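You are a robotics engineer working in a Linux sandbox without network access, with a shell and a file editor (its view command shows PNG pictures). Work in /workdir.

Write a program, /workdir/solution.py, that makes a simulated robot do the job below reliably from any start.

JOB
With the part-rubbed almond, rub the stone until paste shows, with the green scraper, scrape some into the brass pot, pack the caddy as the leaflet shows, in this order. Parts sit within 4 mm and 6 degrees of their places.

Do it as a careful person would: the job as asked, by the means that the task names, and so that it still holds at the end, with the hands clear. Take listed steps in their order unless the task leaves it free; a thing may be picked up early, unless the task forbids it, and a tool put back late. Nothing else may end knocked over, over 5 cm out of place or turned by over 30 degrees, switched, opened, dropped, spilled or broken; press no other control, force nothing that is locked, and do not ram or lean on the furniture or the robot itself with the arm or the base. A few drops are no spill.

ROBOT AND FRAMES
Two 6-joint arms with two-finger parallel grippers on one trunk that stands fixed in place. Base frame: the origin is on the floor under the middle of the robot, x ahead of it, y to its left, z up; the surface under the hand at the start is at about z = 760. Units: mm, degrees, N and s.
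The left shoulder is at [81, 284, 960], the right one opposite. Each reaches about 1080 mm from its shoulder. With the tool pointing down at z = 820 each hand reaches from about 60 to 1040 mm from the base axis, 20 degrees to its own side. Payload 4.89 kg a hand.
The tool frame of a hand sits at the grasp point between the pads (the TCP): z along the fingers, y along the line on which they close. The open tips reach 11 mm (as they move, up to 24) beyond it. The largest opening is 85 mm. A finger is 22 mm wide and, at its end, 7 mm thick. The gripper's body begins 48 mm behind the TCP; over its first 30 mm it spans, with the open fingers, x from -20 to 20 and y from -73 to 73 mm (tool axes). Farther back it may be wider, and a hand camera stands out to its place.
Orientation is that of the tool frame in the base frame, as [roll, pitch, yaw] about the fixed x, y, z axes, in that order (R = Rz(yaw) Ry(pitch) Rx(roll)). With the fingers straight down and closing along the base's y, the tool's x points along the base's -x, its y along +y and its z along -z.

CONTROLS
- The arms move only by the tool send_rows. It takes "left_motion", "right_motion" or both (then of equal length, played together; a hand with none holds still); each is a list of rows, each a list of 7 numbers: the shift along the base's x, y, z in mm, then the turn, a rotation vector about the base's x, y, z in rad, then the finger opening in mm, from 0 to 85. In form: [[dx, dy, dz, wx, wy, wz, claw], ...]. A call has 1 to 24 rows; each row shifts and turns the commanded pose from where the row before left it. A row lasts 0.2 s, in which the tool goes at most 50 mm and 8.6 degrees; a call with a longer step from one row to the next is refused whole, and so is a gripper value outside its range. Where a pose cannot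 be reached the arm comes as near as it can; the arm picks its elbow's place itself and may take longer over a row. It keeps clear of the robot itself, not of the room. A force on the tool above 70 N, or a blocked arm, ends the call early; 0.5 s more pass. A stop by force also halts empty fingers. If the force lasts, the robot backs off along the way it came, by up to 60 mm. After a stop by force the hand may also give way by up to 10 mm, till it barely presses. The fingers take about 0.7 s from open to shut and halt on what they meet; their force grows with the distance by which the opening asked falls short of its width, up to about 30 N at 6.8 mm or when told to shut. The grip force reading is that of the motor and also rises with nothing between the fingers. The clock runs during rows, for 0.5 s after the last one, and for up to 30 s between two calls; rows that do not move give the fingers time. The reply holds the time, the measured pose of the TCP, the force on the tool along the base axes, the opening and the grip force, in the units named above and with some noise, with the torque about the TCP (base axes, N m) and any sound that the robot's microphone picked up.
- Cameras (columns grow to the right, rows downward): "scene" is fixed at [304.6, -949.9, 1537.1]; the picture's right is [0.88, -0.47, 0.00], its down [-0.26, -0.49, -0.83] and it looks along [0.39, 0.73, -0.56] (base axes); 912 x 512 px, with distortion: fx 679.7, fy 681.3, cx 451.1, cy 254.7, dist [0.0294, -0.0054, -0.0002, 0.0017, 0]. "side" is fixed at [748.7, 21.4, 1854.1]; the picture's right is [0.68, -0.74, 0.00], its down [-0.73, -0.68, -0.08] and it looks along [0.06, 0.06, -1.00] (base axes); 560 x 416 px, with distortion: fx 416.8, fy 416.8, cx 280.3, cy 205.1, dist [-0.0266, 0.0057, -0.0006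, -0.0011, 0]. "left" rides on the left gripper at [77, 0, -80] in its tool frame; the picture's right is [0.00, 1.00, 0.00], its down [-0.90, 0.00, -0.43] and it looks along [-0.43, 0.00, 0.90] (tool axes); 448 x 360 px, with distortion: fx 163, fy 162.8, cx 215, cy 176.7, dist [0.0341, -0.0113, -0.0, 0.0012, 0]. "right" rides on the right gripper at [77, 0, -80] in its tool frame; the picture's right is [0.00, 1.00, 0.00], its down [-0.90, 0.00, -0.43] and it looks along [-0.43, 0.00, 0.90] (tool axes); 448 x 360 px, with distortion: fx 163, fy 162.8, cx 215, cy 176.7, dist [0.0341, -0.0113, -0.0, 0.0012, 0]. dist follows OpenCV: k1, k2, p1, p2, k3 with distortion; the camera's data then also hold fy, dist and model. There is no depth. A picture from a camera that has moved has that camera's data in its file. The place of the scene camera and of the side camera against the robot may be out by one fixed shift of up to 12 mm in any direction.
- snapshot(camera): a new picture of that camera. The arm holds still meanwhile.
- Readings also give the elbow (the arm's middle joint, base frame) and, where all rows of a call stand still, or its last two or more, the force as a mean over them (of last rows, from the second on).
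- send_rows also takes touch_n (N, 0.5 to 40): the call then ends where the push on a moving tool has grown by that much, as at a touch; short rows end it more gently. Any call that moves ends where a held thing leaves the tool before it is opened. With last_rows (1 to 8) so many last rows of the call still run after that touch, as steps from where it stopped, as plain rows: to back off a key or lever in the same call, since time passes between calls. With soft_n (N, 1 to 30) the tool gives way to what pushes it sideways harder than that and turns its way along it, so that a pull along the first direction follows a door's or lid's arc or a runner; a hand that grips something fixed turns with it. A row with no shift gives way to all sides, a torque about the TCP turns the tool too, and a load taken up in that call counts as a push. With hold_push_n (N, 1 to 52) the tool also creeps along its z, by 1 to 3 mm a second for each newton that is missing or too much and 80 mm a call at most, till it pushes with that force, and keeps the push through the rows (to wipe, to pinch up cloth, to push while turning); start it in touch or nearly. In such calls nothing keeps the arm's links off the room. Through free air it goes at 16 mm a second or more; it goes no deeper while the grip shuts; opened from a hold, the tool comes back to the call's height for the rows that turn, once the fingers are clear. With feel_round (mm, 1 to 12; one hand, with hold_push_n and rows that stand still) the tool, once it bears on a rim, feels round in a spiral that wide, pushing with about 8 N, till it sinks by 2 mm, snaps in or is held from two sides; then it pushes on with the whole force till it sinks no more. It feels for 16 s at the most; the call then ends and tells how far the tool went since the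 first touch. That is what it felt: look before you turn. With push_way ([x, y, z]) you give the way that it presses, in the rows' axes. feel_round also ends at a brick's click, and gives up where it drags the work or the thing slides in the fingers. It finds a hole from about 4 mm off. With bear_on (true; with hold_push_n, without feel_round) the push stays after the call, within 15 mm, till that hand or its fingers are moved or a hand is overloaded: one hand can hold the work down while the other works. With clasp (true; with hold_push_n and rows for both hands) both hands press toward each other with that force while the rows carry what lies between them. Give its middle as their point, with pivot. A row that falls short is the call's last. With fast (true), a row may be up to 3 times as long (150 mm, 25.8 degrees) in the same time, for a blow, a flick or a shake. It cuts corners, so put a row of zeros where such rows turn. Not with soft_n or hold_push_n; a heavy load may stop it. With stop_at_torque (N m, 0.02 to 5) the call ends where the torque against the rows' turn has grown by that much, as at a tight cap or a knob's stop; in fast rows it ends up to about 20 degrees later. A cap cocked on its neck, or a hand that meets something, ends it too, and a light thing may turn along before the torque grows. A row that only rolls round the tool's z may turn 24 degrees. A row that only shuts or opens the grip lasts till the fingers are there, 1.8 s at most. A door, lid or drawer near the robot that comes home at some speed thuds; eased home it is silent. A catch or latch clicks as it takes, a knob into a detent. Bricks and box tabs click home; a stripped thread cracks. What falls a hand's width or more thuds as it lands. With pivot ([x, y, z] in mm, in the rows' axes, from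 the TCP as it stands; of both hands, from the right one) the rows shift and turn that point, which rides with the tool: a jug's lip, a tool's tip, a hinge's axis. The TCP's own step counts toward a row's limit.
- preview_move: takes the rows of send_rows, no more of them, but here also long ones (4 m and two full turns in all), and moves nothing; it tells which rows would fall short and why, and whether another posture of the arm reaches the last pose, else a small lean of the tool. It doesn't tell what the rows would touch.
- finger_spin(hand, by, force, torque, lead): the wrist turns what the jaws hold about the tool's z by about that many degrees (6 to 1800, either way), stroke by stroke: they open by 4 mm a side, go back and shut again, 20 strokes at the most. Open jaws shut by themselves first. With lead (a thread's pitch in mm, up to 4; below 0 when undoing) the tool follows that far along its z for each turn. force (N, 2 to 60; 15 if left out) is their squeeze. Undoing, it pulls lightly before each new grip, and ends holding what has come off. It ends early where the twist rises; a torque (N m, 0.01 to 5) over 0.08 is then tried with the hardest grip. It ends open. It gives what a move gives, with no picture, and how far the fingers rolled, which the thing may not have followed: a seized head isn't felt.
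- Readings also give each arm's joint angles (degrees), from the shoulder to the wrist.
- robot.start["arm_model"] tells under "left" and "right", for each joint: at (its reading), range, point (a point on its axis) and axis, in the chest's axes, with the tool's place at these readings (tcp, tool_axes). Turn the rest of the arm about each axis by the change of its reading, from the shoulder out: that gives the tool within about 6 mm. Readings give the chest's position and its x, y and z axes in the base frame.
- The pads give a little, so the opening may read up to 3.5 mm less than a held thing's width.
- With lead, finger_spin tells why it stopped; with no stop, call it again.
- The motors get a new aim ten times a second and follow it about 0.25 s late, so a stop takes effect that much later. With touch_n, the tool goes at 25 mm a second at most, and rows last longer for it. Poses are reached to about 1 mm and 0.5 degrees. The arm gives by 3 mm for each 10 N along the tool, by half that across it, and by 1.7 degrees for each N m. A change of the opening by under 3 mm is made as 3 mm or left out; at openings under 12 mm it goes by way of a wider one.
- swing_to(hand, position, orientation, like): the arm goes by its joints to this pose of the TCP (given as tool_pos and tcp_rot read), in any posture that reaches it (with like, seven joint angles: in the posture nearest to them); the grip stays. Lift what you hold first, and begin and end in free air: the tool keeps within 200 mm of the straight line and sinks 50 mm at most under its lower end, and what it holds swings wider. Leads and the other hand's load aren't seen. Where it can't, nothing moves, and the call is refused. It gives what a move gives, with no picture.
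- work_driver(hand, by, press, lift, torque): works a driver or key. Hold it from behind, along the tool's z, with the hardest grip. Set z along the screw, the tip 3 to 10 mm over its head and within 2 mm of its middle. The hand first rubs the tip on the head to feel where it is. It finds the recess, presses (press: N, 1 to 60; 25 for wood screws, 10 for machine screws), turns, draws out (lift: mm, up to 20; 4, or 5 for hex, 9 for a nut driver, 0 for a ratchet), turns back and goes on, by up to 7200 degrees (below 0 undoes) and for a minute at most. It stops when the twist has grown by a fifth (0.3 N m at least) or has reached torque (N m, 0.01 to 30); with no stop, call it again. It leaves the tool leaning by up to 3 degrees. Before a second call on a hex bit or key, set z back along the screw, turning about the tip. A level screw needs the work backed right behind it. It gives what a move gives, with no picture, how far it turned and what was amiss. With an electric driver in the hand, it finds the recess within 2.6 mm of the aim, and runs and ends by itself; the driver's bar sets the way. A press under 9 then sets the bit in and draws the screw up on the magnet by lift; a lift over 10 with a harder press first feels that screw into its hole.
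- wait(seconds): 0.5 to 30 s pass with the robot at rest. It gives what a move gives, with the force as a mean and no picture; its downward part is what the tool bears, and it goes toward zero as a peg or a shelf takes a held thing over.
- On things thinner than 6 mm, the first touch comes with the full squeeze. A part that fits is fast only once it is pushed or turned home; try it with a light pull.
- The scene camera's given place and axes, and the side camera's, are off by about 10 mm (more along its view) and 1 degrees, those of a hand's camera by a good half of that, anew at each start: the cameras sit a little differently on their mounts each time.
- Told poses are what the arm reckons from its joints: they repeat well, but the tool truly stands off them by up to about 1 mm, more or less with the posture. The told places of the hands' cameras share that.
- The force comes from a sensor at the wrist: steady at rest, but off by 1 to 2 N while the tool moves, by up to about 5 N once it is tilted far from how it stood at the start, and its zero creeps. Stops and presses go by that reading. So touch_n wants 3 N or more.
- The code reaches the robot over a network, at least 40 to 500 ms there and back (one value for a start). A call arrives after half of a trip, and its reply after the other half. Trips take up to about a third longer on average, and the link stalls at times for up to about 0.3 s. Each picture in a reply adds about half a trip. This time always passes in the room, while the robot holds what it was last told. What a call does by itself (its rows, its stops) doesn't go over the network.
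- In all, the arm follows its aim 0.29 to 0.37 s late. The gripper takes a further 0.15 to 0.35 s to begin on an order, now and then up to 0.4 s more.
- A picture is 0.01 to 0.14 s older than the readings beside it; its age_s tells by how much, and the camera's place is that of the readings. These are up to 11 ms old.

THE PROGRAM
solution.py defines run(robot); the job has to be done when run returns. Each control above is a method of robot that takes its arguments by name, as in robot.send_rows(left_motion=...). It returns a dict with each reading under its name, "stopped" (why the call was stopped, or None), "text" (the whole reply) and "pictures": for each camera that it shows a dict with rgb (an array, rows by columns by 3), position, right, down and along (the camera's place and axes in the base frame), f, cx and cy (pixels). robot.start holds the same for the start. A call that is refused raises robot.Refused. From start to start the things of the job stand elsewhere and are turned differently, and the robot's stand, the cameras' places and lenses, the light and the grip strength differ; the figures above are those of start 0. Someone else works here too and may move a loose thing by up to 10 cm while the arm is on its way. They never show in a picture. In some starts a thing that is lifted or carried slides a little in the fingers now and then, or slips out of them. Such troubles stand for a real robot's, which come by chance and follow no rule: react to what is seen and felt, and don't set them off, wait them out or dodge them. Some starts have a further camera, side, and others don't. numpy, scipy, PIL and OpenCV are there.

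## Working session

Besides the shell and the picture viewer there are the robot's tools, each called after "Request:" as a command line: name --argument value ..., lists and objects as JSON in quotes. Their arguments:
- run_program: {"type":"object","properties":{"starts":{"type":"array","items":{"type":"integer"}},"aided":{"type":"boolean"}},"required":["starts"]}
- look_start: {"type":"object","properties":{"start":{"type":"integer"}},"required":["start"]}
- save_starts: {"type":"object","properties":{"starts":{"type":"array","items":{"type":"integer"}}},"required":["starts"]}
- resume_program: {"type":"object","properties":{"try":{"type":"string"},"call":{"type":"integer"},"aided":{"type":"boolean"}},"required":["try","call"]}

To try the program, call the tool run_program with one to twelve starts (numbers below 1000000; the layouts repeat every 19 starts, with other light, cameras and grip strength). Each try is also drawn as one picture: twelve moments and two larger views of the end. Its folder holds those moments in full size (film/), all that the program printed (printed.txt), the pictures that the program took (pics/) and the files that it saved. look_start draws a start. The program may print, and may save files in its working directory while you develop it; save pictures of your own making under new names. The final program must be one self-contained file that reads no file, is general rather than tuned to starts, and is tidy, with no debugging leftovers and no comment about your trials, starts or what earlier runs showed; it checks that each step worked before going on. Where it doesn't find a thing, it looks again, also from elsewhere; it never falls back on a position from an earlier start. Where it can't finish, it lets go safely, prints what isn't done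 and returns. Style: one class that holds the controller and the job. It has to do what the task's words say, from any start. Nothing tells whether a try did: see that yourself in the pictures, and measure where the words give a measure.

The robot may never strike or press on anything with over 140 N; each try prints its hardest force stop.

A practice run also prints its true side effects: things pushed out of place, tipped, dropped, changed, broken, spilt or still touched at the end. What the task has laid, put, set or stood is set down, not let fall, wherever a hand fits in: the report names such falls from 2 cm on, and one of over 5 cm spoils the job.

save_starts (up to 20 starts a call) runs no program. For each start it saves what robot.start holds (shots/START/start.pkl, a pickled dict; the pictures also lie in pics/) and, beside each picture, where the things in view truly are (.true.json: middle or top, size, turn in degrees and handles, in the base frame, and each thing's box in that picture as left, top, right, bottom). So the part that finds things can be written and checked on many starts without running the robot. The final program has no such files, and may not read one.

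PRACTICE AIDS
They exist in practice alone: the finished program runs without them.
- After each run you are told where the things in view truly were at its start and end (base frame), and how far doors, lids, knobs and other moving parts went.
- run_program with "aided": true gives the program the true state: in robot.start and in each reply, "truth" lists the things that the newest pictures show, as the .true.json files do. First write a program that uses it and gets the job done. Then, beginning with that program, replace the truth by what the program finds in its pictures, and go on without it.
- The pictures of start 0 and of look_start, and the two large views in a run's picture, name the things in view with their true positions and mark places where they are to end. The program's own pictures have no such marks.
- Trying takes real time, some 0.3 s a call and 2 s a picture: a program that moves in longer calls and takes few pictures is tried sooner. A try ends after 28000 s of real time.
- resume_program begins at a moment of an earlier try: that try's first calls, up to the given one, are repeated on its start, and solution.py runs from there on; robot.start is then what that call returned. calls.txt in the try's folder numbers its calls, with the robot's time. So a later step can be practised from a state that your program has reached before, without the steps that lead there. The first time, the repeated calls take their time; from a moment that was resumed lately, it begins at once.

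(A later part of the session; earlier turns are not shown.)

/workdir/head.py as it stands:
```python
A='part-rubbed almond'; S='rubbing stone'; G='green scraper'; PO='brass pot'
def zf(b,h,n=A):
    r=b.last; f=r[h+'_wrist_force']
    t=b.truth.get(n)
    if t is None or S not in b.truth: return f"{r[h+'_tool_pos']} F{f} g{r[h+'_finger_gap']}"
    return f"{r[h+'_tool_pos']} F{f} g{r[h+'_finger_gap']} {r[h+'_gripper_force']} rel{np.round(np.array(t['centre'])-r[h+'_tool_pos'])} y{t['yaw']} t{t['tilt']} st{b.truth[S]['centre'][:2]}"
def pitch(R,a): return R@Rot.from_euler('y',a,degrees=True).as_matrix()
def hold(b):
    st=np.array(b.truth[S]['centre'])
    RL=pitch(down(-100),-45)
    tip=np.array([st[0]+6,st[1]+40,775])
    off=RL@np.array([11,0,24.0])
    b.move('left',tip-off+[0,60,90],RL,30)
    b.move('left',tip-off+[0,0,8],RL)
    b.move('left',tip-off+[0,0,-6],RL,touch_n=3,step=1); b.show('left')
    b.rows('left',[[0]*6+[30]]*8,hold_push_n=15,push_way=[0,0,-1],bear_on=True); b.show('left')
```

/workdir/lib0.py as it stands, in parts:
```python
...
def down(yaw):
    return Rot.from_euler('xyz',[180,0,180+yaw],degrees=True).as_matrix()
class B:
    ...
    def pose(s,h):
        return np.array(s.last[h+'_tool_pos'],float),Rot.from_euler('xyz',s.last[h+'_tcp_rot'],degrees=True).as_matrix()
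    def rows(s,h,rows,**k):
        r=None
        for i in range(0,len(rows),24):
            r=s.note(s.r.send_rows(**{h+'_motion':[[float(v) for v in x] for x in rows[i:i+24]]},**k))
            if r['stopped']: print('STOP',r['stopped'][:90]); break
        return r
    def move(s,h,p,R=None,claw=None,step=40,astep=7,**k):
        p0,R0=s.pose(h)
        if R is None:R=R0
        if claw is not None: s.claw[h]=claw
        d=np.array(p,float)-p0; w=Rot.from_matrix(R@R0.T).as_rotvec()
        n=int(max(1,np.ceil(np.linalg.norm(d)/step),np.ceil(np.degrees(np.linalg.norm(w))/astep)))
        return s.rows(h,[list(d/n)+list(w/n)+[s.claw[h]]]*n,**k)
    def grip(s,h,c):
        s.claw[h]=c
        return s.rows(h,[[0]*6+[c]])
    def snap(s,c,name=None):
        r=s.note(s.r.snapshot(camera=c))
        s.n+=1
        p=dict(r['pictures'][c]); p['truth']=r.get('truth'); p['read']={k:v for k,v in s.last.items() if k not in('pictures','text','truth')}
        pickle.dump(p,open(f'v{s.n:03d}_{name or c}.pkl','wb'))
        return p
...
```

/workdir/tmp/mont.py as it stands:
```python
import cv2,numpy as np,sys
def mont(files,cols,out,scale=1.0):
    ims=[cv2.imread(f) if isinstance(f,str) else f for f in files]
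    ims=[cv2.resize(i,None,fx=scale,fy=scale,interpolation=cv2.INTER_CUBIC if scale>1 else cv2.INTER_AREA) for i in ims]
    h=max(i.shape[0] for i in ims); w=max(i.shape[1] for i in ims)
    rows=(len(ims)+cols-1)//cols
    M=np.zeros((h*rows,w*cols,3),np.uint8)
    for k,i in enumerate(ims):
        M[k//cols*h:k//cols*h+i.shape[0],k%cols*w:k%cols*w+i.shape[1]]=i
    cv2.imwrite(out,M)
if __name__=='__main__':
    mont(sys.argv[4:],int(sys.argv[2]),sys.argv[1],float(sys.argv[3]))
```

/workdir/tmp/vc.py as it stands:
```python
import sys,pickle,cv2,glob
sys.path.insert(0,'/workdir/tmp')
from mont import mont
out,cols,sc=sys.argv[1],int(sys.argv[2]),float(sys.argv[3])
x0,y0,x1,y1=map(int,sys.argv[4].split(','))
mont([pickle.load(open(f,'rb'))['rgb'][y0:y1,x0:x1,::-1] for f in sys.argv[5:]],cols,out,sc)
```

```bash
cd /workdir; for r in 008 013; do echo "=== $r"; sed -n '/^def run/,$p' runs/${r}_start17/solution.py; cat runs/${r}_start17/printed.txt | cut -c1-200 | head -30; done
```

```text
=== 008
def run(robot):
    b=B(robot); h='right'; T=b.truth
    a=np.array(T[A]['centre']); st=np.array(T[S]['centre'])
    yaw=(T[A]['yaw']+90)%180-90; u=np.array([np.cos(np.radians(yaw)),np.sin(np.radians(yaw)),0])
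    R=down(yaw); g=a+u*6
    b.move(h,[g[0],g[1],815],R,20)
    b.move(h,[g[0],g[1],802],R)
    r=b.move(h,[g[0],g[1],790],R,touch_n=3,step=1); b.show(h,'touch')
    r=b.grip(h,0); b.show(h,'grip')
    b.move(h,[g[0],g[1],815]); b.snap(h,'lift'); b.t(A)
    R2=tilt(R,-25); print(R2[:,2])
    c=np.array([st[0]+5,st[1]-8,775.3])
    low=R2@np.array([17,0,24.3])
    b.move(h,c-low+[0,0,6],R2); b.show(h,'tilted'); print('corner touches at',775.3-(R2@np.array([11,0,24.3]))[2])
    b.move(h,c-low+[0,0,-6],R2,touch_n=3,step=1); b.show(h,'touch'); b.t(A)
    b.rows(h,[[7,0,0,0,0,0,0]]*3,hold_push_n=4,push_way=[0,0,-1])
    for F,n in [(4,12),(4,6),(7,8),(7,6)]:
        ang=np.arange(25)*2*np.pi/n
        P=21*np.c_[np.cos(ang),np.sin(ang)]
        for k in range(2):
            b.rows(h,[list(d)+[0,0,0,0,0] for d in np.diff(P,axis=0)],hold_push_n=F,push_way=[0,0,-1]); b.show(h,f'rub {F}'); b.t(A,S)
        b.snap(h,'rub')
    p=b.pose(h)[0]
    b.move(h,p+[0,0,15]);b.move(h,p+[30,-15,25],R); b.snap(h,'after'); print(list(b.truth))
STOP stopped in row 7 (right hand): the force on the tool changed by as much as was asked; the 
touch 6.8 [794.6, -205.8, 799.2] [-179.9, 0.3, 148.6] F [-0.1, -0.4, 0.5] T [0.04, -0.03, -0.01] gap 19.5 0.0
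grip 8.6 [794.6, -205.8, 799.4] [-179.9, 0.3, 148.6] F [0.2, -0.4, 0.2] T [0.06, 0.01, -0.01] gap 11.7 33.6
    part-rubbed  [787.0, -202.0, 795.0] y150.0 t0 [791.0, 798.0]
[ 0.36225455 -0.2176645  -0.90630779]
tilted 12.3 [800.5, -198.8, 810.6] [179.9, 24.8, 149.1] F [0.4, 0.2, 0.9] T [0.02, 0.13, -0.02] gap 11.7 34.6
corner touches at 801.9720801041383
STOP stopped in row 12 (right hand): the force on the tool changed by as much as was asked; the
touch 15.6 [800.1, -199.0, 802.9] [-179.9, 25.2, 149.3] F [0.3, -0.1, 1.0] T [0.05, 0.12, 0.01] gap 11.7 34.3
    part-rubbed  [802.0, -201.0, 782.0] y150.0 t23 [774.0, 790.0]
rub 4 23.1 [821.5, -198.9, 801.7] [-179.8, 25.2, 149.2] F [0.2, -0.8, 3.2] T [0.02, 0.06, 0.0] gap 11.7 33.6
    part-rubbed  [823.0, -200.0, 781.0] y149.0 t17 [774.0, 788.0] | rubbing ston [791.0, -188.0, 769.0] y-89.0 t0 [762.0, 775.0]
rub 4 29.0 [821.4, -199.3, 801.6] [-179.8, 25.2, 149.2] F [0.3, -0.9, 4.0] T [0.05, 0.12, 0.0] gap 11.7 33.5
    part-rubbed  [823.0, -201.0, 781.0] y149.0 t17 [774.0, 788.0] | rubbing ston [791.0, -187.0, 769.0] y-89.0 t0 [762.0, 775.0]
rub 4 35.6 [821.2, -198.7, 801.7] [-179.8, 25.2, 149.2] F [0.1, -0.6, 3.1] T [-0.01, 0.02, 0.0] gap 11.7 33.9
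    part-rubbed  [823.0, -200.0, 781.0] y149.0 t17 [774.0, 788.0] | rubbing ston [791.0, -187.0, 769.0] y-88.0 t0 [762.0, 775.0]
rub 4 41.4 [821.1, -199.0, 801.6] [-179.8, 25.2, 149.2] F [0.1, -1.2, 4.4] T [0.07, 0.06, 0.01] gap 11.7 33.3
    part-rubbed  [823.0, -201.0, 781.0] y149.0 t17 [774.0, 788.0] | rubbing ston [791.0, -187.0, 769.0] y-88.0 t0 [762.0, 775.0]
rub 7 47.9 [821.5, -199.3, 801.6] [-179.9, 25.3, 149.2] F [-0.1, -2.3, 7.3] T [0.08, 0.09, 0.03] gap 11.7 33.6
    part-rubbed  [823.0, -201.0, 781.0] y149.0 t17 [774.0, 788.0] | rubbing ston [791.0, -187.0, 769.0] y-88.0 t0 [762.0, 775.0]
rub 7 53.7 [821.4, -198.6, 801.6] [-179.9, 25.3, 149.2] F [-0.3, -1.4, 6.0] T [0.01, 0.08, 0.0] gap 11.7 33.8
    part-rubbed  [823.0, -200.0, 781.0] y149.0 t17 [774.0, 788.0] | rubbing ston [791.0, -187.0, 769.0] y-88.0 t0 [762.0, 775.0]
rub 7 60.1 [821.4, -199.2, 801.6] [-179.9, 25.2, 149.2] F [-0.2, -1.2, 5.0] T [-0.02, 0.02, -0.01] gap 11.7 34.0
    part-rubbed  [823.0, -201.0, 781.0] y149.0 t17 [774.0, 788.0] | rubbing ston [791.0, -187.0, 769.0] y-88.0 t0 [762.0, 775.0]
rub 7 66.0 [821.8, -199.3, 801.6] [-179.9, 25.2, 149.2] F [-0.6, -1.4, 5.4] T [0.02, -0.01, 0.01] gap 11.7 34.0
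    part-rubbed  [824.0, -201.0, 781.0] y149.0 t17 [774.0, 788.0] | rubbing ston [791.0, -187.0, 769.0] y-88.0 t0 [762.0, 775.0]
['part-rubbed almond', 'rubbing stone', 'green scraper', 'brass pot', 'teak caddy', 'face-pack spatula', 'sandalwood stick', 'turmeric root', 'nutmeg', 'pot lid', 'almond', 'small steel bowl', 'wide s
=== 013
def run(robot):
    b=B(robot); h='right'; T=b.truth
    a=np.array(T[A]['centre']); st=np.array(T[S]['centre'])
    yaw=(T[A]['yaw']+90)%180-90; u=np.array([np.cos(np.radians(yaw)),np.sin(np.radians(yaw)),0])
    R=down(yaw); g=a-u*5
    b.move(h,[g[0],g[1],815],R,20)
    b.move(h,[g[0],g[1],802],R)
    r=b.move(h,[g[0],g[1],790],R,touch_n=3,step=1); b.show(h,'touch')
    r=b.grip(h,0); b.show(h,'grip')
    b.move(h,[g[0],g[1],815]); b.snap(h,'lift'); b.t(A)
    if b.last[h+'_finger_gap']<5: return
    pl=np.array(T['fluted steel plate']['centre'])
    q=pl-u*(90.5+1.2+11)
    b.move(h,[q[0],q[1],812],R); b.move(h,[q[0],q[1],809],R); b.show(h,'rim')
    for z in (805,802,799,796):
        b.move(h,[q[0],q[1],z],R,step=1); b.show(h,'piv'); b.t(A)
    b.snap(h,'piv')
    b.move(h,[q[0]-u[0]*8,q[1]-u[1]*8,797]); b.move(h,[q[0],q[1],835]); b.t(A); b.snap(h,'up')
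    t=T[A]['tilt']; R2=tilt(R,-min(35,max(0,90-t)))
    c=np.array([st[0]+5,st[1]-8,775.3])
    low=R2@np.array([0,0,33])
    b.move(h,c-low+[0,0,8],R2); b.show(h,'tilted'); print('corner touches at',775.0-(R2@np.array([11,0,24.3]))[2]); b.t(A)
    b.move(h,c-low+[0,0,-12],R2,touch_n=3,step=1); b.show(h,'touch'); b.t(A)
    b.rows(h,[[5,0,0,0,0,0,0]]*3,hold_push_n=2.5,push_way=[0,0,-1])
    for F,n in [(2.5,12),(3.5,12),(5,12)]:
        ang=np.arange(25)*2*np.pi/n
        P=15*np.c_[np.cos(ang),np.sin(ang)]
        for k in range(2):
            b.rows(h,[list(d)+[0,0,0,0,0] for d in np.diff(P,axis=0)],hold_push_n=F,push_way=[0,0,-1]); b.show(h,f'rub {F}'); b.t(A)
        b.snap(h,'rub')
STOP stopped in row 6 (right hand): the force on the tool changed by as much as was asked; the 
touch 8.4 [785.2, -198.9, 799.2] [179.9, -0.1, 148.9] F [-0.5, 0.3, 0.8] T [-0.07, -0.08, 0.0] gap 19.9 0.2
grip 10.1 [785.1, -198.7, 799.4] [-179.9, 0.4, 148.9] F [-0.3, -0.1, 1.0] T [0.02, -0.03, 0.01] gap 11.7 33.9
    part-rubbed  [789.0, -202.0, 794.0] y149.0 t3 [790.0, 798.0]
rim 15.2 [702.2, -128.6, 809.0] [179.8, -0.1, 149.0] F [0.1, -0.3, 0.8] T [0.05, 0.01, 0.02] gap 11.7 33.5
piv 17.3 [703.0, -127.7, 805.2] [179.8, -0.1, 149.0] F [0.0, -0.1, 1.3] T [0.01, 0.0, 0.02] gap 11.7 34.3
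    part-rubbed  [707.0, -130.0, 785.0] y149.0 t3 [781.0, 789.0]
piv 19.2 [702.9, -127.9, 804.4] [179.9, 0.4, 149.0] F [-2.8, 1.7, 6.2] T [0.0, 0.03, 0.02] gap 11.7 34.6
    part-rubbed  [707.0, -131.0, 784.0] y149.0 t7 [779.0, 789.0]
piv 21.5 [703.5, -127.3, 800.1] [-179.8, 0.0, 149.0] F [-3.5, 2.3, 8.9] T [-0.07, -0.03, 0.01] gap 10.9 33.6
    part-rubbed  [707.0, -129.0, 780.0] y142.0 t26 [771.0, 789.0]
piv 23.5 [702.9, -127.5, 796.8] [-179.9, 0.1, 149.0] F [-2.5, 3.2, 9.8] T [-0.06, -0.08, 0.01] gap 10.9 33.6
    part-rubbed  [707.0, -130.0, 777.0] y140.0 t39 [766.0, 788.0]
    part-rubbed  [707.0, -130.0, 815.0] y140.0 t40 [804.0, 827.0]
tilted 29.8 [779.7, -186.3, 810.7] [180.0, 34.9, 149.2] F [0.3, 0.2, 0.3] T [0.0, 0.1, 0.0] gap 10.9 33.9
corner touches at 801.214735476084
    part-rubbed  [793.0, -194.0, 797.0] y126.0 t74 [783.0, 810.0]
STOP stopped in row 12 (right hand): the force on the tool changed by as much as was asked; the
touch 33.1 [779.7, -186.1, 801.2] [180.0, 35.0, 149.3] F [0.6, 0.7, 1.5] T [0.01, 0.2, -0.04] gap 10.9 33.5
    part-rubbed  [793.0, -194.0, 787.0] y126.0 t74 [774.0, 801.0]
rub 2.5 40.6 [795.0, -186.1, 801.3] [-180.0, 35.0, 149.3] F [0.0, -0.5, 0.8] T [0.06, 0.06, 0.04] gap 10.9 33.8
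    part-rubbed  [808.0, -194.0, 787.0] y126.0 t74 [774.0, 801.0]
rub 2.5 46.4 [794.5, -186.7, 801.3] [180.0, 35.0, 149.2] F [-0.1, -0.9, 3.4] T [0.03, 0.05, 0.01] gap 10.9 33.4
    part-rubbed  [808.0, -195.0, 787.0] y126.0 t75 [774.0, 801.0]
rub 3.5 53.0 [794.2, -186.6, 801.3] [180.0, 35.0, 149.2] F [-0.1, -1.1, 3.6] T [0.04, 0.06, 0.05] gap 10.9 33.6
    part-rubbed  [807.0, -194.0, 787.0] y126.0 t75 [774.0, 801.0]
rub 3.5 58.9 [794.6, -186.5, 801.3] [180.0, 35.0, 149.2] F [0.1, -0.6, 4.0] T [-0.01, 0.1, -0.02] gap 10.9 33.7
    part-rubbed  [808.0, -194.0, 787.0] y126.0 t75 [774.0, 801.0]
rub 5 65.3 [794.3, -186.7, 801.3] [180.0, 35.0, 149.2] F [0.3, -0.8, 4.1] T [0.0, 0.11, -0.02] gap 10.9 33.6
    part-rubbed  [807.0, -194.0, 787.0] y126.0 t75 [774.0, 801.0]
```

```bash
cd /workdir; cat tmp/tab.py; ls shots/0 shots/0/pics; python - <<'E'
import json,glob,numpy as np
for s in range(19):
    T={}
    for f in glob.glob(f'shots/{s}/pics/*.true.json'):
        d=json.load(open(f)); 
        for t in (d['things'] if isinstance(d,dict) else d): T[t['name']]=t
    def g(n): 
        t=T.get(n); 
        return (np.array(t['centre'][:2]),t['yaw']) if t else (np.array([np.nan]*2),np.nan)
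    a,ay=g('part-rubbed almond'); st,sy=g('rubbing stone'); c,cy=g('teak caddy'); p,_=g('brass pot'); gs,gy=g('green scraper')
    L=np.array([60,420]);R=np.array([60,-420])
    f=lambda v:f"{np.linalg.norm(v-L):5.0f}/{np.linalg.norm(v-R):5.0f}"
    an=lambda v,o:np.degrees(np.arctan2(*(v-o)[::-1]))
    print(f"{s:2d} alm {a} y{ay:5.0f} {f(a)} dir {an(a,L):4.0f}/{an(a,R):4.0f} stone {st} y{sy:5.0f} {f(st)} caddy {c} y{cy:5.0f} {f(c)} pot {p} {f(p)} scr {gs} y{gy:4.0f} {f(gs)}")
E
```

```text
import json,glob,pickle,collections,numpy as np
T=collections.defaultdict(dict)
for s in range(19):
    for f in glob.glob(f'shots/{s}/pics/*.true.json'):
        for t in json.load(open(f))['things']:
            if 'size' in t and t['name']!='almond': T[t['name']][s]=t
for n,d in T.items():
    print(n, {tuple(t['size']) for t in d.values()})
    print('  ',' | '.join(f"{s}:{t['centre'][0]:.0f},{t['centre'][1]:.0f},{t['centre'][2]:.0f} {t['yaw']:.0f}"+(f" t{t['tilt']}" if t['tilt'] else '') for s,t in sorted(d.items())))
for s in range(19):
    st=pickle.load(open(f'shots/{s}/start.pkl','rb'))
    print(s,st['left_tool_pos'],st['right_tool_pos'],st['chest position'],[(k,v['rgb'].shape[:2],v['f']) for k,v in st['pictures'].items()])
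shots/0:
pics
start.pkl

shots/0/pics:
000_left.json
000_left.png
000_left.true.json
000_right.json
000_right.png
000_right.true.json
000_scene.json
000_scene.png
000_scene.true.json
000_side.json
000_side.png
000_side.true.json
 0 alm [961.  70.] y  171   967/ 1026 dir  -21/  29 stone [958.  85.] y  -67   958/ 1030 caddy [707.  11.] y -106   765/  777 pot [ 893. -111.]   988/  888 scr [708. 241.] y   0   672/  926
 1 alm [973.   1.] y  157  1005/ 1005 dir  -25/  25 stone [974.  16.] y  -81   999/ 1013 caddy [758. -52.] y  -90   843/  789 pot [ 899. -197.]  1041/  868 scr [736. 148.] y-174   729/  883
 2 alm [874. -19.] y -175   925/  907 dir  -28/  26 stone [868.  -6.] y  -53   913/  908 caddy [ 608. -102.] y   71   757/  634 pot [ 783. -191.]   947/  758 scr [632. 135.] y -14   639/  797
 3 alm [887. -77.] y  121   965/  895 dir  -31/  23 stone [896. -65.] y -117   966/  908 caddy [ 659. -120.] y -106   806/  670 pot [ 805. -251.]  1003/  764 scr [672.  77.] y 172   702/  788
 4 alm [884.  -7.] y  166   928/  922 dir  -27/  27 stone [882.   8.] y  -72   919/  927 caddy [613. -37.] y  -70   717/  673 pot [ 818. -152.]   950/  804 scr [600. 193.] y -10   586/  817
 5 alm [ 900. -176.] y  122  1030/  875 dir  -35/  16 stone [ 908. -164.] y -116  1030/  886 caddy [ 628. -182.] y  105   828/  616 pot [ 804. -363.]  1080/  746 scr [720.  11.] y   1   776/  788
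 6 alm [ 886. -241.] y  152  1058/  845 dir  -39/  12 stone [ 887. -227.] y  -86  1050/  849 caddy [ 604. -221.] y  -60   841/  579 pot [ 791. -370.]  1076/  733 scr [631. -20.] y  -6   721/  697
 7 alm [ 909. -246.] y  129  1079/  867 dir  -38/  12 stone [ 916. -234.] y -109  1077/  876 caddy [ 655. -200.] y -127   859/  634 pot [ 844. -373.]  1115/  785 scr [667.   4.] y  -3   736/  740
 8 alm [933.  -2.] y  143   970/  968 dir  -26/  26 stone [937.  12.] y  -95   967/  978 caddy [676. -18.] y  -84   756/  736 pot [ 809. -135.]   932/  801 scr [657. 200.] y   0   636/  861
 9 alm [919. -46.] y  133   977/  937 dir  -28/  24 stone [925. -33.] y -105   976/  948 caddy [ 686. -113.] y  -89   822/  697 pot [ 870. -246.]  1049/  828 scr [709. 105.] y 167   721/  835
10 alm [ 846. -130.] y  137   959/  838 dir  -35/  20 stone [ 851. -116.] y -101   955/  847 caddy [ 616. -126.] y -111   779/  629 pot [ 816. -266.]  1021/  772 scr [667.  83.] y  -9   694/  788
11 alm [850.  43.] y -173   875/  916 dir  -26/  30 stone [843.  56.] y  -51   863/  916 caddy [603. -62.] y  -88   726/  650 pot [ 737. -158.]   890/  726 scr [520. 149.] y-153   534/  732
12 alm [ 806. -218.] y  145   982/  773 dir  -41/  15 stone [ 809. -204.] y  -93   975/  780 caddy [ 561. -224.] y  -99   816/  538 pot [ 716. -367.]  1025/  658 scr [518.  16.] y  95   611/  632
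13 alm [ 886. -120.] y  136   987/  879 dir  -33/  20 stone [ 892. -106.] y -102   984/  889 caddy [ 643. -166.] y -113   827/  636 pot [ 835. -297.]  1056/  785 scr [664.  46.] y 155   710/  763
14 alm [924. -33.] y  116   976/  947 dir  -28/  24 stone [934. -22.] y -122   979/  960 caddy [675. -73.] y  -89   788/  706 pot [ 808. -229.]   990/  772 scr [645. 119.] y 168   658/  795
15 alm [853. -51.] y  141   922/  875 dir  -31/  25 stone [857. -37.] y  -97   919/  884 caddy [673. -91.] y  -93   798/  696 pot [ 791. -257.]   996/  749 scr [602. 102.] y-179   628/  752
16 alm [932. -37.] y  136   984/  952 dir  -28/  24 stone [937. -23.] y -102   983/  963 caddy [709. -25.] y  -87   787/  760 pot [ 832. -174.]   974/  810 scr [684. 168.] y   6   673/  857
17 alm [ 789. -202.] y  149   958/  761 dir  -40/  17 stone [ 791. -188.] y  -89   951/  767 caddy [ 582. -246.] y  -97   846/  550 pot [ 690. -403.]  1036/  630 scr [529. -42.] y  14   658/  602
18 alm [ 904. -156.] y  144  1022/  884 dir  -34/  17 stone [ 908. -142.] y  -94  1017/  892 caddy [ 720. -129.] y  -87   858/  721 pot [ 877. -282.]  1077/  829 scr [713.  49.] y   1   751/  804
```

```bash
cd /workdir; python - <<'E'
import pickle,pprint
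st=pickle.load(open('shots/17/start.pkl','rb'))
pprint.pprint(st['arm_model'],width=200)
for k,v in st.items():
    if k not in('pictures','arm_model','text','truth'): print(k,v)
E
```

```text
{'left': {'at': [18.22, 9.89, 0.0, 90.89, 100.74, 90.04, 18.33],
          'axis': [[0.0, 0.0, -1.0], [0.3127, 0.9499, 0.0], [0.0, 0.0, 0.0], [0.3127, 0.9499, 0.0], [-0.3127, -0.9499, 0.0], [0.9499, -0.3127, -0.0007], [0.0005, -0.0009, 1.0]],
          'point': [[60.0, 420.0, 0.0], [16.9, 288.9, 0.0], [16.9, 288.9, 0.0], [127.1, 390.5, 418.7], [492.9, 270.1, 345.4], [453.2, 149.5, 345.4], [548.1, 118.3, 245.3]],
          'range': [[-170.0, 170.0], [-95.0, 112.0], [0.0, 0.0], [2.0, 164.0], [-66.0, 273.0], [-170.0, 170.0], [-175.0, 175.0]],
          'slides': [False, False, False, False, False, False, False],
          'tcp': [548.1, 118.4, 103.3],
          'tool_axes': [[-1.0, -0.002, 0.0004], [-0.002, 1.0, 0.0009], [-0.0005, 0.0009, -1.0]]},
 'right': {'at': [-22.69, -2.58, 0.0, 104.31, 101.76, 89.97, -22.75],
           'axis': [[0.0, 0.0, 1.0], [0.3858, 0.9226, 0.0], [0.0, 0.0, 0.0], [0.3858, 0.9226, 0.0], [-0.3858, -0.9226, 0.0], [-0.9226, 0.3858, -0.0003], [0.0005, 0.0003, -1.0]],
           'point': [[60.0, -420.0, 0.0], [113.2, -292.7, 0.0], [113.2, -292.7, 0.0], [45.1, -406.2, 424.6], [399.2, -554.3, 344.8], [448.2, -437.1, 344.8], [540.5, -475.6, 244.9]],
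           'range': [[-170.0, 170.0], [-95.0, 112.0], [0.0, 0.0], [2.0, 164.0], [-66.0, 273.0], [-170.0, 170.0], [-175.0, 175.0]],
           'slides': [False, False, False, False, False, False, False],
           'tcp': [540.5, -475.6, 102.8],
           'tool_axes': [[-1.0, -0.0009, -0.0005], [-0.0009, 1.0, 0.0003], [0.0005, 0.0003, -1.0]]}}
stopped None
clock 0.0
left_tool_pos [547.9, 118.7, 1063.4]
left_tcp_rot [179.9, 0.0, -179.9]
left_wrist_force [0.0, 0.0, 0.0]
left_torque [0.0, 0.0, 0.0]
left_finger_gap 85.0
left_gripper_force 0.0
left_joint angles [18.2, 9.9, 0.0, 90.9, 100.7, 90.0, 18.3]
left_elbow [127.1, 390.9, 1379.0]
right_tool_pos [541.0, -475.3, 1062.9]
right_tcp_rot [180.0, 0.0, -179.9]
right_wrist_force [0.0, 0.0, 0.0]
right_torque [0.0, 0.0, 0.0]
right_finger_gap 85.0
right_gripper_force 0.1
right_joint angles [-22.7, -2.6, 0.0, 104.3, 101.8, 90.0, -22.7]
right_elbow [44.9, -406.0, 1384.8]
chest position [-0.1, 0.1, 960.2]
chest axes [[1.0, 0.0005, 0.0], [-0.0005, 1.0, 0.0], [0.0, 0.0, 1.0]]
```

View /workdir/runs/029_start17/film/05_191s.png

```text
The path /workdir/runs/029_start17/film/05_191s.png does not exist. Please provide a valid path.
```

```bash
cd /workdir; cat head.py > exp11.py; cat >> exp11.py <<'E'
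def low(R,g=12):
    c=[R@np.array([sx*11,sy*(g/2+sz),24.2]) for sx in(-1,1) for sy in(-1,1) for sz in (0,7)]
    return min(v[2] for v in c)
def al(b):
    t=b.truth[A]; return np.array(t['centre'],float),t['yaw'],t['tilt']
def pick(b,h,th,off):
    a,yaw,_=al(b); yaw=(yaw+90)%180-90
    R=pitch(down(yaw),-th); u=down(yaw)[:,0]
    # almond centre lies `off` inside the low corner
    cor=a+u*off; cor[2]=775.0
    p=cor-R@np.array([11,0,24.2])
    b.move(h,p+[0,0,20],R,20); b.move(h,p+[0,0,3],R)
    b.move(h,p+[0,0,-6],R,touch_n=3,step=1); z=b.pose(h)[0][2]
    b.grip(h,0); print('pick',th,off,'dz',round(z-p[2],1),zf(b,h))
    b.move(h,b.pose(h)[0]+[0,0,15]); print('  up',zf(b,h))
    return yaw,b.last[h+'_finger_gap']>5
def put(b,h,yaw,th,P):
    R=pitch(down(yaw),-th); p=np.array([*P,775.0])-R@np.array([11,0,24.2])
    b.move(h,b.pose(h)[0]+[0,0,12]); b.move(h,p+[0,0,10],R); b.move(h,p+[0,0,0.3],R,step=3); b.grip(h,22); b.move(h,p+[0,0,20]); print('put',al(b))
def run(robot):
    b=B(robot); h='right'; T=b.truth
    P=np.array([785,-196.])
    for th0,off,th1 in [(0,3,40),(22,1,45)]:
        yaw,ok=pick(b,h,th0,off)
        if not ok: continue
        R=pitch(down(yaw),-th1); p=np.array([*P,775.0])-R@np.array([11,0,24.2])
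        b.move(h,p+[0,0,12],R); b.rows(h,[[0]*7]*3); print('free',zf(b,h)); b.snap(h,'free')
        b.move(h,p+[0,0,7],R)
        for i in range(14):
            b.rows(h,[[0,0,-0.6,0,0,0,0]]+[[0]*7]*2); print('   clr %.1f'%(b.pose(h)[0][2]-p[2]),zf(b,h))
            if i in(8,13): b.snap(h,'press')
        put(b,h,yaw,th0,P)
E
cat lib0.py exp11.py > solution.py
```

```text
(no output)
```

Request:
run_program --starts '[17]' --aided true

```text
start 17: the program ran to its end; ended at 61 s after 35 calls; force stops 0; side effects: none; picture: runs/030_start17/film.png
truly, at the start (base frame, mm): part-rubbed almond middle [789.0, -202.0, 779.0], turned 149.0 degrees; rubbing stone middle [791.0, -188.0, 769.0], turned -89.0 degrees; green scraper middle [529.0, -42.0, 767.0], turned 14.0 degrees; brass pot middle [690.0, -403.0, 773.0], turned -92.0 degrees; teak caddy middle [582.0, -246.0, 769.0], turned -97.0 degrees; face-pack spatula middle [504.0, -569.0, 764.0], turned -110.0 degrees; sandalwood stick middle [592.0, 52.0, 768.0], turned 8.0 degrees; turmeric root middle [601.0, 101.0, 767.0], turned -5.0 degrees; nutmeg middle [579.0, 169.0, 769.0], turned -4.0 degrees; pot lid middle [584.0, -474.0, 773.0], turned -89.0 degrees; almond middle [713.0, 121.0, 764.0], turned 26.0 degrees; small steel bowl middle [720.0, -497.0, 775.0], turned -94.0 degrees; almond middle [737.0, 36.0, 768.0], turned 101.0 degrees; almond middle [699.0, -26.0, 764.0], turned -54.0 degrees; wide steel bowl middle [753.0, 32.0, 776.0], turned -94.0 degrees; almond middle [757.0, 47.0, 768.0], turned 76.0 degrees
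truly, at the end (base frame, mm): part-rubbed almond middle [851.0, -198.0, 767.0], turned -110.0 degrees; rubbing stone middle [791.0, -187.0, 769.0], turned -89.0 degrees; green scraper middle [529.0, -42.0, 767.0], turned 14.0 degrees; brass pot middle [690.0, -403.0, 773.0], turned -92.0 degrees; teak caddy middle [582.0, -246.0, 769.0], turned -97.0 degrees; face-pack spatula middle [504.0, -569.0, 764.0], turned -110.0 degrees; sandalwood stick middle [592.0, 52.0, 768.0], turned 8.0 degrees; turmeric root middle [601.0, 101.0, 767.0], turned -5.0 degrees; nutmeg middle [579.0, 169.0, 769.0], turned -4.0 degrees; pot lid middle [584.0, -474.0, 773.0], turned -89.0 degrees; fluted steel plate middle [791.0, -181.0, 771.0], turned -89.0 degrees; almond middle [699.0, -26.0, 764.0], turned -54.0 degrees; almond middle [752.0, 18.0, 768.0], turned -74.0 degrees; almond middle [773.0, 30.0, 768.0], turned -89.0 degrees; wide steel bowl middle [753.0, 32.0, 776.0], turned -94.0 degrees; almond middle [737.0, 36.0, 768.0], turned 101.0 degrees
STOP stopped in row 7 (right hand): the force on the tool changed by as much as was asked; the 
pick 0 3 dz 0.0 [795.9, -206.7, 799.3] F[-0.1, -0.6, 2.5] g11.7 33.8 rel[ -8.   5. -20.] y148.0 t1 st[791.0, -187.0]
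  up [795.9, -205.7, 813.5] F[-0.1, 0.1, 0.3] g11.7 33.8 rel[ -8.   4. -20.] y148.0 t1 st[791.0, -187.0]
free [779.1, -192.6, 812.8] F[1.1, 0.3, 0.5] g11.7 33.7 rel[  6.  -3. -22.] y149.0 t40 st[791.0, -187.0]
   clr 7.1 [779.3, -192.8, 807.7] F[0.7, 0.1, 0.5] g11.7 34.6 rel[  5.  -3. -22.] y148.0 t39 st[791.0, -187.0]
   clr 6.2 [779.2, -192.8, 806.8] F[0.6, 0.0, 0.5] g11.7 33.6 rel[  5.  -3. -22.] y148.0 t39 st[791.0, -187.0]
   clr 5.4 [779.2, -192.7, 806.0] F[0.7, 0.2, 0.7] g11.7 33.8 rel[  5.  -3. -22.] y148.0 t39 st[791.0, -187.0]
   clr 5.4 [779.2, -192.7, 806.0] F[0.8, 0.0, 0.5] g11.7 33.7 rel[  5.  -3. -22.] y148.0 t39 st[791.0, -187.0]
   clr 4.9 [779.1, -192.7, 805.5] F[0.5, -0.4, 1.9] g11.7 33.9 rel[  5.  -3. -22.] y148.0 t39 st[791.0, -187.0]
   clr 4.6 [779.0, -192.4, 805.2] F[0.6, -0.8, 3.1] g11.7 33.9 rel[  5.  -4. -21.] y148.0 t39 st[791.0, -187.0]
   clr 4.2 [779.1, -192.6, 804.8] F[1.0, -0.8, 4.2] g11.7 33.5 rel[  5.  -3. -21.] y148.0 t38 st[791.0, -187.0]
   clr 4.1 [779.0, -192.5, 804.7] F[0.8, -0.7, 3.9] g11.7 33.9 rel[  5.  -4. -21.] y148.0 t37 st[791.0, -187.0]
STOP stopped in row 3 (right hand): the held thing left the tool; the commanded pose is now the
   clr 1.6 [779.0, -192.8, 802.2] F[0.3, -0.1, 0.4] g0.0 27.4 rel[ 72.  -5. -35.] y-110.0 t84 st[791.0, -187.0]
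   clr 0.7 [779.0, -192.7, 801.3] F[0.3, 0.3, 0.4] g0.0 27.5 rel[ 72.  -5. -34.] y-110.0 t84 st[791.0, -187.0]
   clr 0.8 [779.0, -192.7, 801.4] F[0.3, 0.5, 0.4] g0.0 27.1 rel[ 72.  -5. -34.] y-110.0 t84 st[791.0, -187.0]
   clr -0.2 [779.0, -192.6, 800.4] F[-0.1, 0.3, 1.5] g0.0 24.1 rel[ 72.  -5. -33.] y-110.0 t84 st[791.0, -187.0]
   clr -0.2 [779.0, -192.6, 800.4] F[0.2, 0.0, 3.5] g0.0 24.3 rel[ 72.  -5. -33.] y-110.0 t84 st[791.0, -187.0]
   clr -0.2 [779.0, -192.6, 800.4] F[0.4, 0.5, 3.6] g0.0 24.2 rel[ 72.  -5. -33.] y-110.0 t84 st[791.0, -187.0]
put (array([ 851., -198.,  767.]), -110.0, 83)
STOP stopped in row 7 (right hand): the force on the tool changed by as much as was asked; the 
pick 22 1 dz -0.1 [851.0, -198.0, 801.5] F[-0.1, -0.6, 0.0] g0.0 27.2 rel[  0.   0. -34.] y-110.0 t83 st[791.0, -187.0]
  up [850.8, -198.2, 816.6] F[-0.3, -0.6, -0.7] g0.0 27.0 rel[  0.   0. -50.] y-110.0 t83 st[791.0, -187.0]
```

```bash
cd /workdir; cat runs/030_start17/printed.txt | cut -c1-170; python tmp/vc.py tmp/o.png 3 4 155,160,275,260 runs/030_start17/v00*.pkl
```

```text
STOP stopped in row 7 (right hand): the force on the tool changed by as much as was asked; the 
pick 0 3 dz 0.0 [795.9, -206.7, 799.3] F[-0.1, -0.6, 2.5] g11.7 33.8 rel[ -8.   5. -20.] y148.0 t1 st[791.0, -187.0]
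  up [795.9, -205.7, 813.5] F[-0.1, 0.1, 0.3] g11.7 33.8 rel[ -8.   4. -20.] y148.0 t1 st[791.0, -187.0]
free [779.1, -192.6, 812.8] F[1.1, 0.3, 0.5] g11.7 33.7 rel[  6.  -3. -22.] y149.0 t40 st[791.0, -187.0]
   clr 7.1 [779.3, -192.8, 807.7] F[0.7, 0.1, 0.5] g11.7 34.6 rel[  5.  -3. -22.] y148.0 t39 st[791.0, -187.0]
   clr 6.2 [779.2, -192.8, 806.8] F[0.6, 0.0, 0.5] g11.7 33.6 rel[  5.  -3. -22.] y148.0 t39 st[791.0, -187.0]
   clr 5.4 [779.2, -192.7, 806.0] F[0.7, 0.2, 0.7] g11.7 33.8 rel[  5.  -3. -22.] y148.0 t39 st[791.0, -187.0]
   clr 5.4 [779.2, -192.7, 806.0] F[0.8, 0.0, 0.5] g11.7 33.7 rel[  5.  -3. -22.] y148.0 t39 st[791.0, -187.0]
   clr 4.9 [779.1, -192.7, 805.5] F[0.5, -0.4, 1.9] g11.7 33.9 rel[  5.  -3. -22.] y148.0 t39 st[791.0, -187.0]
   clr 4.6 [779.0, -192.4, 805.2] F[0.6, -0.8, 3.1] g11.7 33.9 rel[  5.  -4. -21.] y148.0 t39 st[791.0, -187.0]
   clr 4.2 [779.1, -192.6, 804.8] F[1.0, -0.8, 4.2] g11.7 33.5 rel[  5.  -3. -21.] y148.0 t38 st[791.0, -187.0]
   clr 4.1 [779.0, -192.5, 804.7] F[0.8, -0.7, 3.9] g11.7 33.9 rel[  5.  -4. -21.] y148.0 t37 st[791.0, -187.0]
STOP stopped in row 3 (right hand): the held thing left the tool; the commanded pose is now the
   clr 1.6 [779.0, -192.8, 802.2] F[0.3, -0.1, 0.4] g0.0 27.4 rel[ 72.  -5. -35.] y-110.0 t84 st[791.0, -187.0]
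   clr 0.7 [779.0, -192.7, 801.3] F[0.3, 0.3, 0.4] g0.0 27.5 rel[ 72.  -5. -34.] y-110.0 t84 st[791.0, -187.0]
   clr 0.8 [779.0, -192.7, 801.4] F[0.3, 0.5, 0.4] g0.0 27.1 rel[ 72.  -5. -34.] y-110.0 t84 st[791.0, -187.0]
   clr -0.2 [779.0, -192.6, 800.4] F[-0.1, 0.3, 1.5] g0.0 24.1 rel[ 72.  -5. -33.] y-110.0 t84 st[791.0, -187.0]
   clr -0.2 [779.0, -192.6, 800.4] F[0.2, 0.0, 3.5] g0.0 24.3 rel[ 72.  -5. -33.] y-110.0 t84 st[791.0, -187.0]
   clr -0.2 [779.0, -192.6, 800.4] F[0.4, 0.5, 3.6] g0.0 24.2 rel[ 72.  -5. -33.] y-110.0 t84 st[791.0, -187.0]
put (array([ 851., -198.,  767.]), -110.0, 83)
STOP stopped in row 7 (right hand): the force on the tool changed by as much as was asked; the 
pick 22 1 dz -0.1 [851.0, -198.0, 801.5] F[-0.1, -0.6, 0.0] g0.0 27.2 rel[  0.   0. -34.] y-110.0 t83 st[791.0, -187.0]
  up [850.8, -198.2, 816.6] F[-0.3, -0.6, -0.7] g0.0 27.0 rel[  0.   0. -50.] y-110.0 t83 st[791.0, -187.0]
```

View /workdir/tmp/o.png

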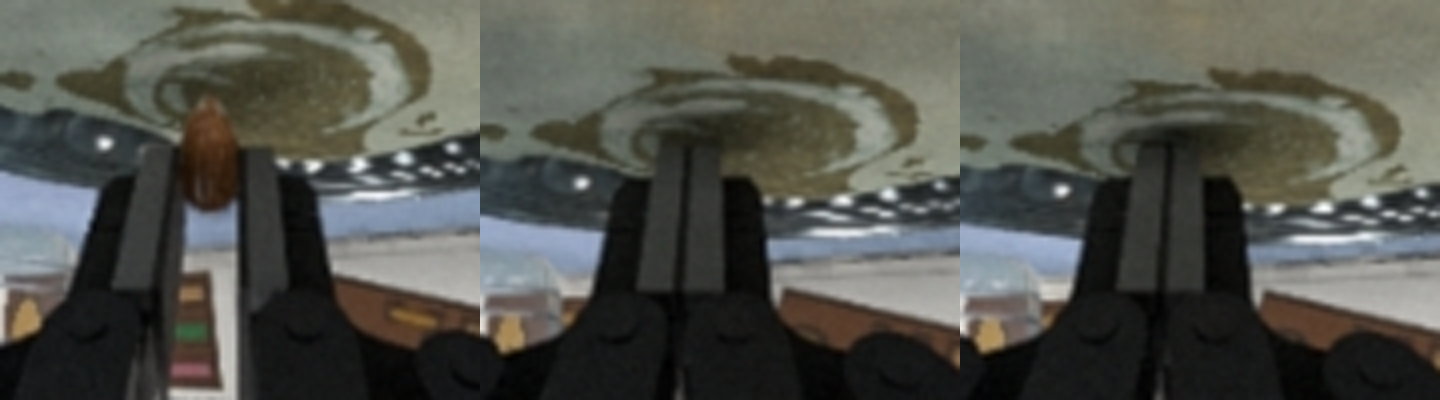

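```bash
cd /workdir; cat >> head.py <<'E'
def roll(R,a): return R@Rot.from_euler('x',a,degrees=True).as_matrix()
def lowz(R,g=12):
    return min((R@np.array([sx*11,sy*(g/2+sz),24.2]))[2] for sx in(-1,1) for sy in(-1,1) for sz in (0,7))
def al(b):
    t=b.truth[A]; return np.array(t['centre'],float),t['yaw'],t['tilt']
E
cat head.py > exp12.py; cat >> exp12.py <<'E'
def pick(b,h,th,ph,off,pre=0.3,op=17):
    a,yaw,_=al(b); yaw=(yaw+90)%180-90
    R=roll(pitch(down(yaw),-th),ph)
    p=a-R@np.array([off,0,24.2]); p[2]=775-lowz(R,op)
    b.move(h,p+[0,0,12],R,op)
    b.move(h,p+[0,0,-6],R,touch_n=3,step=2); z=b.pose(h)[0][2]
    if pre: b.rows(h,[[0,0,-pre,0,0,0,op]])
    f=b.last[h+'_wrist_force'][2]
    b.grip(h,0); print('pick',th,ph,off,'dz %.1f f %.1f rise %.1f'%(z-p[2],f,b.pose(h)[0][2]-z),zf(b,h))
    g=b.last[h+'_finger_gap']
    if g>5:
        b.move(h,b.pose(h)[0]+[0,0,8]); 
        b.move(h,p+[0,0,-3],touch_n=3,step=1); print('      prot %.1f'%(b.pose(h)[0][2]-z),zf(b,h))
    b.grip(h,20); b.move(h,p+[0,0,12]); 
    a,yaw,t=al(b); print('      left',a,yaw,t)
    return a[2]>777 and t<10
def run(robot):
    b=B(robot); h='right'; T=b.truth
    a,yaw,_=al(b); b.move(h,a+[0,0,60],down((yaw+90)%180-90),17); b.snap(h)
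    for th,ph,off in [(0,3,0),(0,4.5,0),(0,6,0),(0,-3,0),(0,-4.5,0),(0,-6,0),(0,8,0),(0,-8,0)]:
        if not pick(b,h,th,ph,off): break
E
cat lib0.py exp12.py | sed "s/print('STOP',r\['stopped'\]\[:90\])/('as much as was asked' in r['stopped'] or print('STOP',r['stopped'][:90]))/" > solution.py; sed -i "s/print('STOP',r\['stopped'\]\[:90\])/('as much as was asked' in r['stopped'] or print('STOP',r['stopped'][:90]))/" lib0.py; python -c "import mujoco" 2>&1 | tail -1
```

```text
(no output)
```

Request:
run_program --starts '[17]' --aided true

```text
start 17: the program ran to its end; ended at 112 s after 60 calls; force stops 0; side effects: none; picture: runs/031_start17/film.png
truly, at the start (base frame, mm): part-rubbed almond middle [789.0, -202.0, 779.0], turned 149.0 degrees; rubbing stone middle [791.0, -188.0, 769.0], turned -89.0 degrees; green scraper middle [529.0, -42.0, 767.0], turned 14.0 degrees; brass pot middle [690.0, -403.0, 773.0], turned -92.0 degrees; teak caddy middle [582.0, -246.0, 769.0], turned -97.0 degrees; face-pack spatula middle [504.0, -569.0, 764.0], turned -110.0 degrees; sandalwood stick middle [592.0, 52.0, 768.0], turned 8.0 degrees; turmeric root middle [601.0, 101.0, 767.0], turned -5.0 degrees; nutmeg middle [579.0, 169.0, 769.0], turned -4.0 degrees; pot lid middle [584.0, -474.0, 773.0], turned -89.0 degrees; almond middle [713.0, 121.0, 764.0], turned 26.0 degrees; small steel bowl middle [720.0, -497.0, 775.0], turned -94.0 degrees; almond middle [737.0, 36.0, 768.0], turned 101.0 degrees; almond middle [699.0, -26.0, 764.0], turned -54.0 degrees; wide steel bowl middle [753.0, 32.0, 776.0], turned -94.0 degrees; almond middle [757.0, 47.0, 768.0], turned 76.0 degrees
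truly, at the end (base frame, mm): part-rubbed almond middle [804.0, -173.0, 779.0], turned 175.0 degrees; rubbing stone middle [792.0, -187.0, 769.0], turned -88.0 degrees; green scraper middle [529.0, -42.0, 767.0], turned 14.0 degrees; brass pot middle [690.0, -403.0, 773.0], turned -92.0 degrees; teak caddy middle [582.0, -246.0, 769.0], turned -97.0 degrees; face-pack spatula middle [504.0, -569.0, 764.0], turned -110.0 degrees; sandalwood stick middle [592.0, 52.0, 768.0], turned 8.0 degrees; turmeric root middle [601.0, 101.0, 767.0], turned -5.0 degrees; nutmeg middle [579.0, 169.0, 769.0], turned -4.0 degrees; pot lid middle [584.0, -474.0, 773.0], turned -89.0 degrees; fluted steel plate middle [791.0, -180.0, 771.0], turned -89.0 degrees; almond middle [699.0, -26.0, 764.0], turned -54.0 degrees; almond middle [752.0, 18.0, 768.0], turned -74.0 degrees; almond middle [773.0, 30.0, 768.0], turned -89.0 degrees; wide steel bowl middle [753.0, 32.0, 776.0], turned -94.0 degrees; almond middle [737.0, 36.0, 768.0], turned 101.0 degrees
pick 0 3 0 dz 0.0 f 3.3 rise -0.5 [789.0, -200.6, 799.5] F[-1.0, 0.0, 2.6] g6.2 32.6 rel[ -1.  -1. -12.] y149.0 t87 st[791.0, -188.0]
      prot -0.5 [790.3, -199.9, 799.5] F[-0.7, -0.2, 1.0] g6.2 33.0 rel[ -0.  -1. -12.] y149.0 t87 st[791.0, -188.0]
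      left [ 795. -194.  779.] 151.0 0
pick 0 4.5 0 dz -0.0 f 1.2 rise 0.4 [796.4, -192.4, 800.7] F[-0.9, 0.0, 3.4] g10.9 33.6 rel[ -1.  -2. -21.] y149.0 t13 st[791.0, -187.0]
      prot 1.3 [796.1, -192.4, 801.6] F[0.1, -0.1, 0.7] g10.5 33.9 rel[ -1.  -2. -22.] y150.0 t18 st[791.0, -187.0]
      left [ 796. -193.  779.] 150.0 0
pick 0 6 0 dz -0.3 f 1.1 rise 1.4 [797.4, -190.7, 801.8] F[-1.2, 0.2, 3.0] g10.5 33.9 rel[ -2.  -2. -23.] y151.0 t9 st[791.0, -187.0]
      prot 1.8 [797.5, -190.9, 802.2] F[0.2, 0.8, 0.9] g10.5 34.0 rel[ -2.  -2. -23.] y151.0 t11 st[791.0, -187.0]
      left [ 796. -193.  779.] 150.0 0
pick 0 -3 0 dz -0.1 f 1.1 rise 0.2 [796.1, -193.8, 800.1] F[-0.1, -0.3, 1.5] g11.3 34.0 rel[ -0.   1. -21.] y150.0 t2 st[791.0, -187.0]
      prot 0.4 [795.6, -193.4, 800.3] F[-0.2, -0.3, 0.5] g11.3 34.3 rel[  0.   1. -21.] y150.0 t2 st[791.0, -187.0]
      left [ 796. -192.  779.] 150.0 0
pick 0 -4.5 0 dz -0.2 f 0.7 rise 0.1 [795.9, -193.1, 800.2] F[0.2, -0.4, 0.4] g11.3 33.7 rel[  0.   1. -21.] y151.0 t3 st[791.0, -187.0]
      prot 0.3 [795.5, -193.1, 800.4] F[-0.6, -0.1, 1.2] g11.3 33.9 rel[  0.   1. -21.] y151.0 t3 st[791.0, -187.0]
      left [ 796. -192.  779.] 150.0 0
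pick 0 -6 0 dz -0.1 f 0.4 rise 5.1 [795.4, -194.0, 805.7] F[-0.5, 0.5, 8.8] g0.0 24.1 rel[  2.   2. -27.] y151.0 t0 st[791.0, -187.0]
      left [ 797. -192.  779.] 151.0 0
pick 0 8 0 dz -0.1 f 0.7 rise 2.9 [798.6, -188.9, 803.9] F[-0.9, 0.6, 6.3] g0.0 27.7 rel[  0.   5. -25.] y171.0 t4 st[792.0, -187.0]
      left [ 803. -176.  779.] 171.0 0
pick 0 -8 0 dz -0.3 f 0.0 rise 4.6 [803.3, -179.4, 805.4] F[-1.3, -0.9, 9.1] g0.0 23.9 rel[  1.   3. -26.] y176.0 t0 st[792.0, -187.0]
      left [ 804. -173.  779.] 175.0 0
```

```bash
cd /workdir; cat head.py > exp13.py; cat >> exp13.py <<'E'
def pick(b,h,th,ph,off,pre,op=16):
    a,yaw,_=al(b); yaw=(yaw+90)%180-90
    R=roll(pitch(down(yaw),-th),ph)
    p=a-R@np.array([off,0,24.2]); p[2]=775-lowz(R,op)
    b.move(h,p+[0,0,9],R,op); b.rows(h,[[0]*6+[op]]*2); f0=b.last[h+'_wrist_force'][2]
    b.move(h,p+[0,0,-6],R,touch_n=3,step=2); z=b.pose(h)[0][2]
    for i in range(3):
        f=b.last[h+'_wrist_force'][2]-f0
        if abs(f-pre)<0.9: break
        b.rows(h,[[0,0,-(pre-f)*0.28,0,0,0,op]]+[[0]*6+[op]]*2)
    f=b.last[h+'_wrist_force'][2]-f0
    q,Rq=b.pose(h); rel0=Rq.T@(al(b)[0]-q)
    b.grip(h,0); q,Rq=b.pose(h); rel=Rq.T@(al(b)[0]-q)
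    g=b.last[h+'_finger_gap']; s='T th %d ph %.0f off %d pre %.1f x0 %.1f y0 %.1f | gap %.1f tilt %d rise %.1f rel %s'%(th,ph,off,f,rel0[0],rel0[1],g,al(b)[2],q[2]-z,np.round(rel))
    if g>5:
        st=np.array(b.truth[S]['centre']); p[:2]+=st[:2]+[0,-6]-a[:2]
        b.move(h,p+[0,0,8]); 
        b.move(h,p+[0,0,-3],touch_n=3,step=2); s+=' prot %.1f gap %.1f tilt %d'%(b.pose(h)[0][2]-z,b.last[h+'_finger_gap'],al(b)[2])
    b.grip(h,22); b.move(h,p+[0,0,14]); 
    a,yaw,t=al(b); print(s,'| left',a,yaw,t)
    return a[2]>777 and t<10
def run(robot):
    b=B(robot); h='right'; T=b.truth
    st=np.array(robot.start['right_tool_pos']); rng=np.random.default_rng(int(st.sum()*10))
    if A not in T: b.move(h,[800,-150,950]); b.snap(h)
    a,yaw,_=al(b); b.move(h,a+[0,0,90],down((yaw+90)%180-90),17); b.snap(h)
    for i in range(14):
        th,off=[(0,0),(0,5),(12,10),(20,11)][rng.integers(4)]
        if not pick(b,h,th,rng.choice([2,3,4,5,6,-3,-5]),off,rng.choice([1,3.5,7])): break
E
cat lib0.py exp13.py > solution.py
```

```text
(no output)
```

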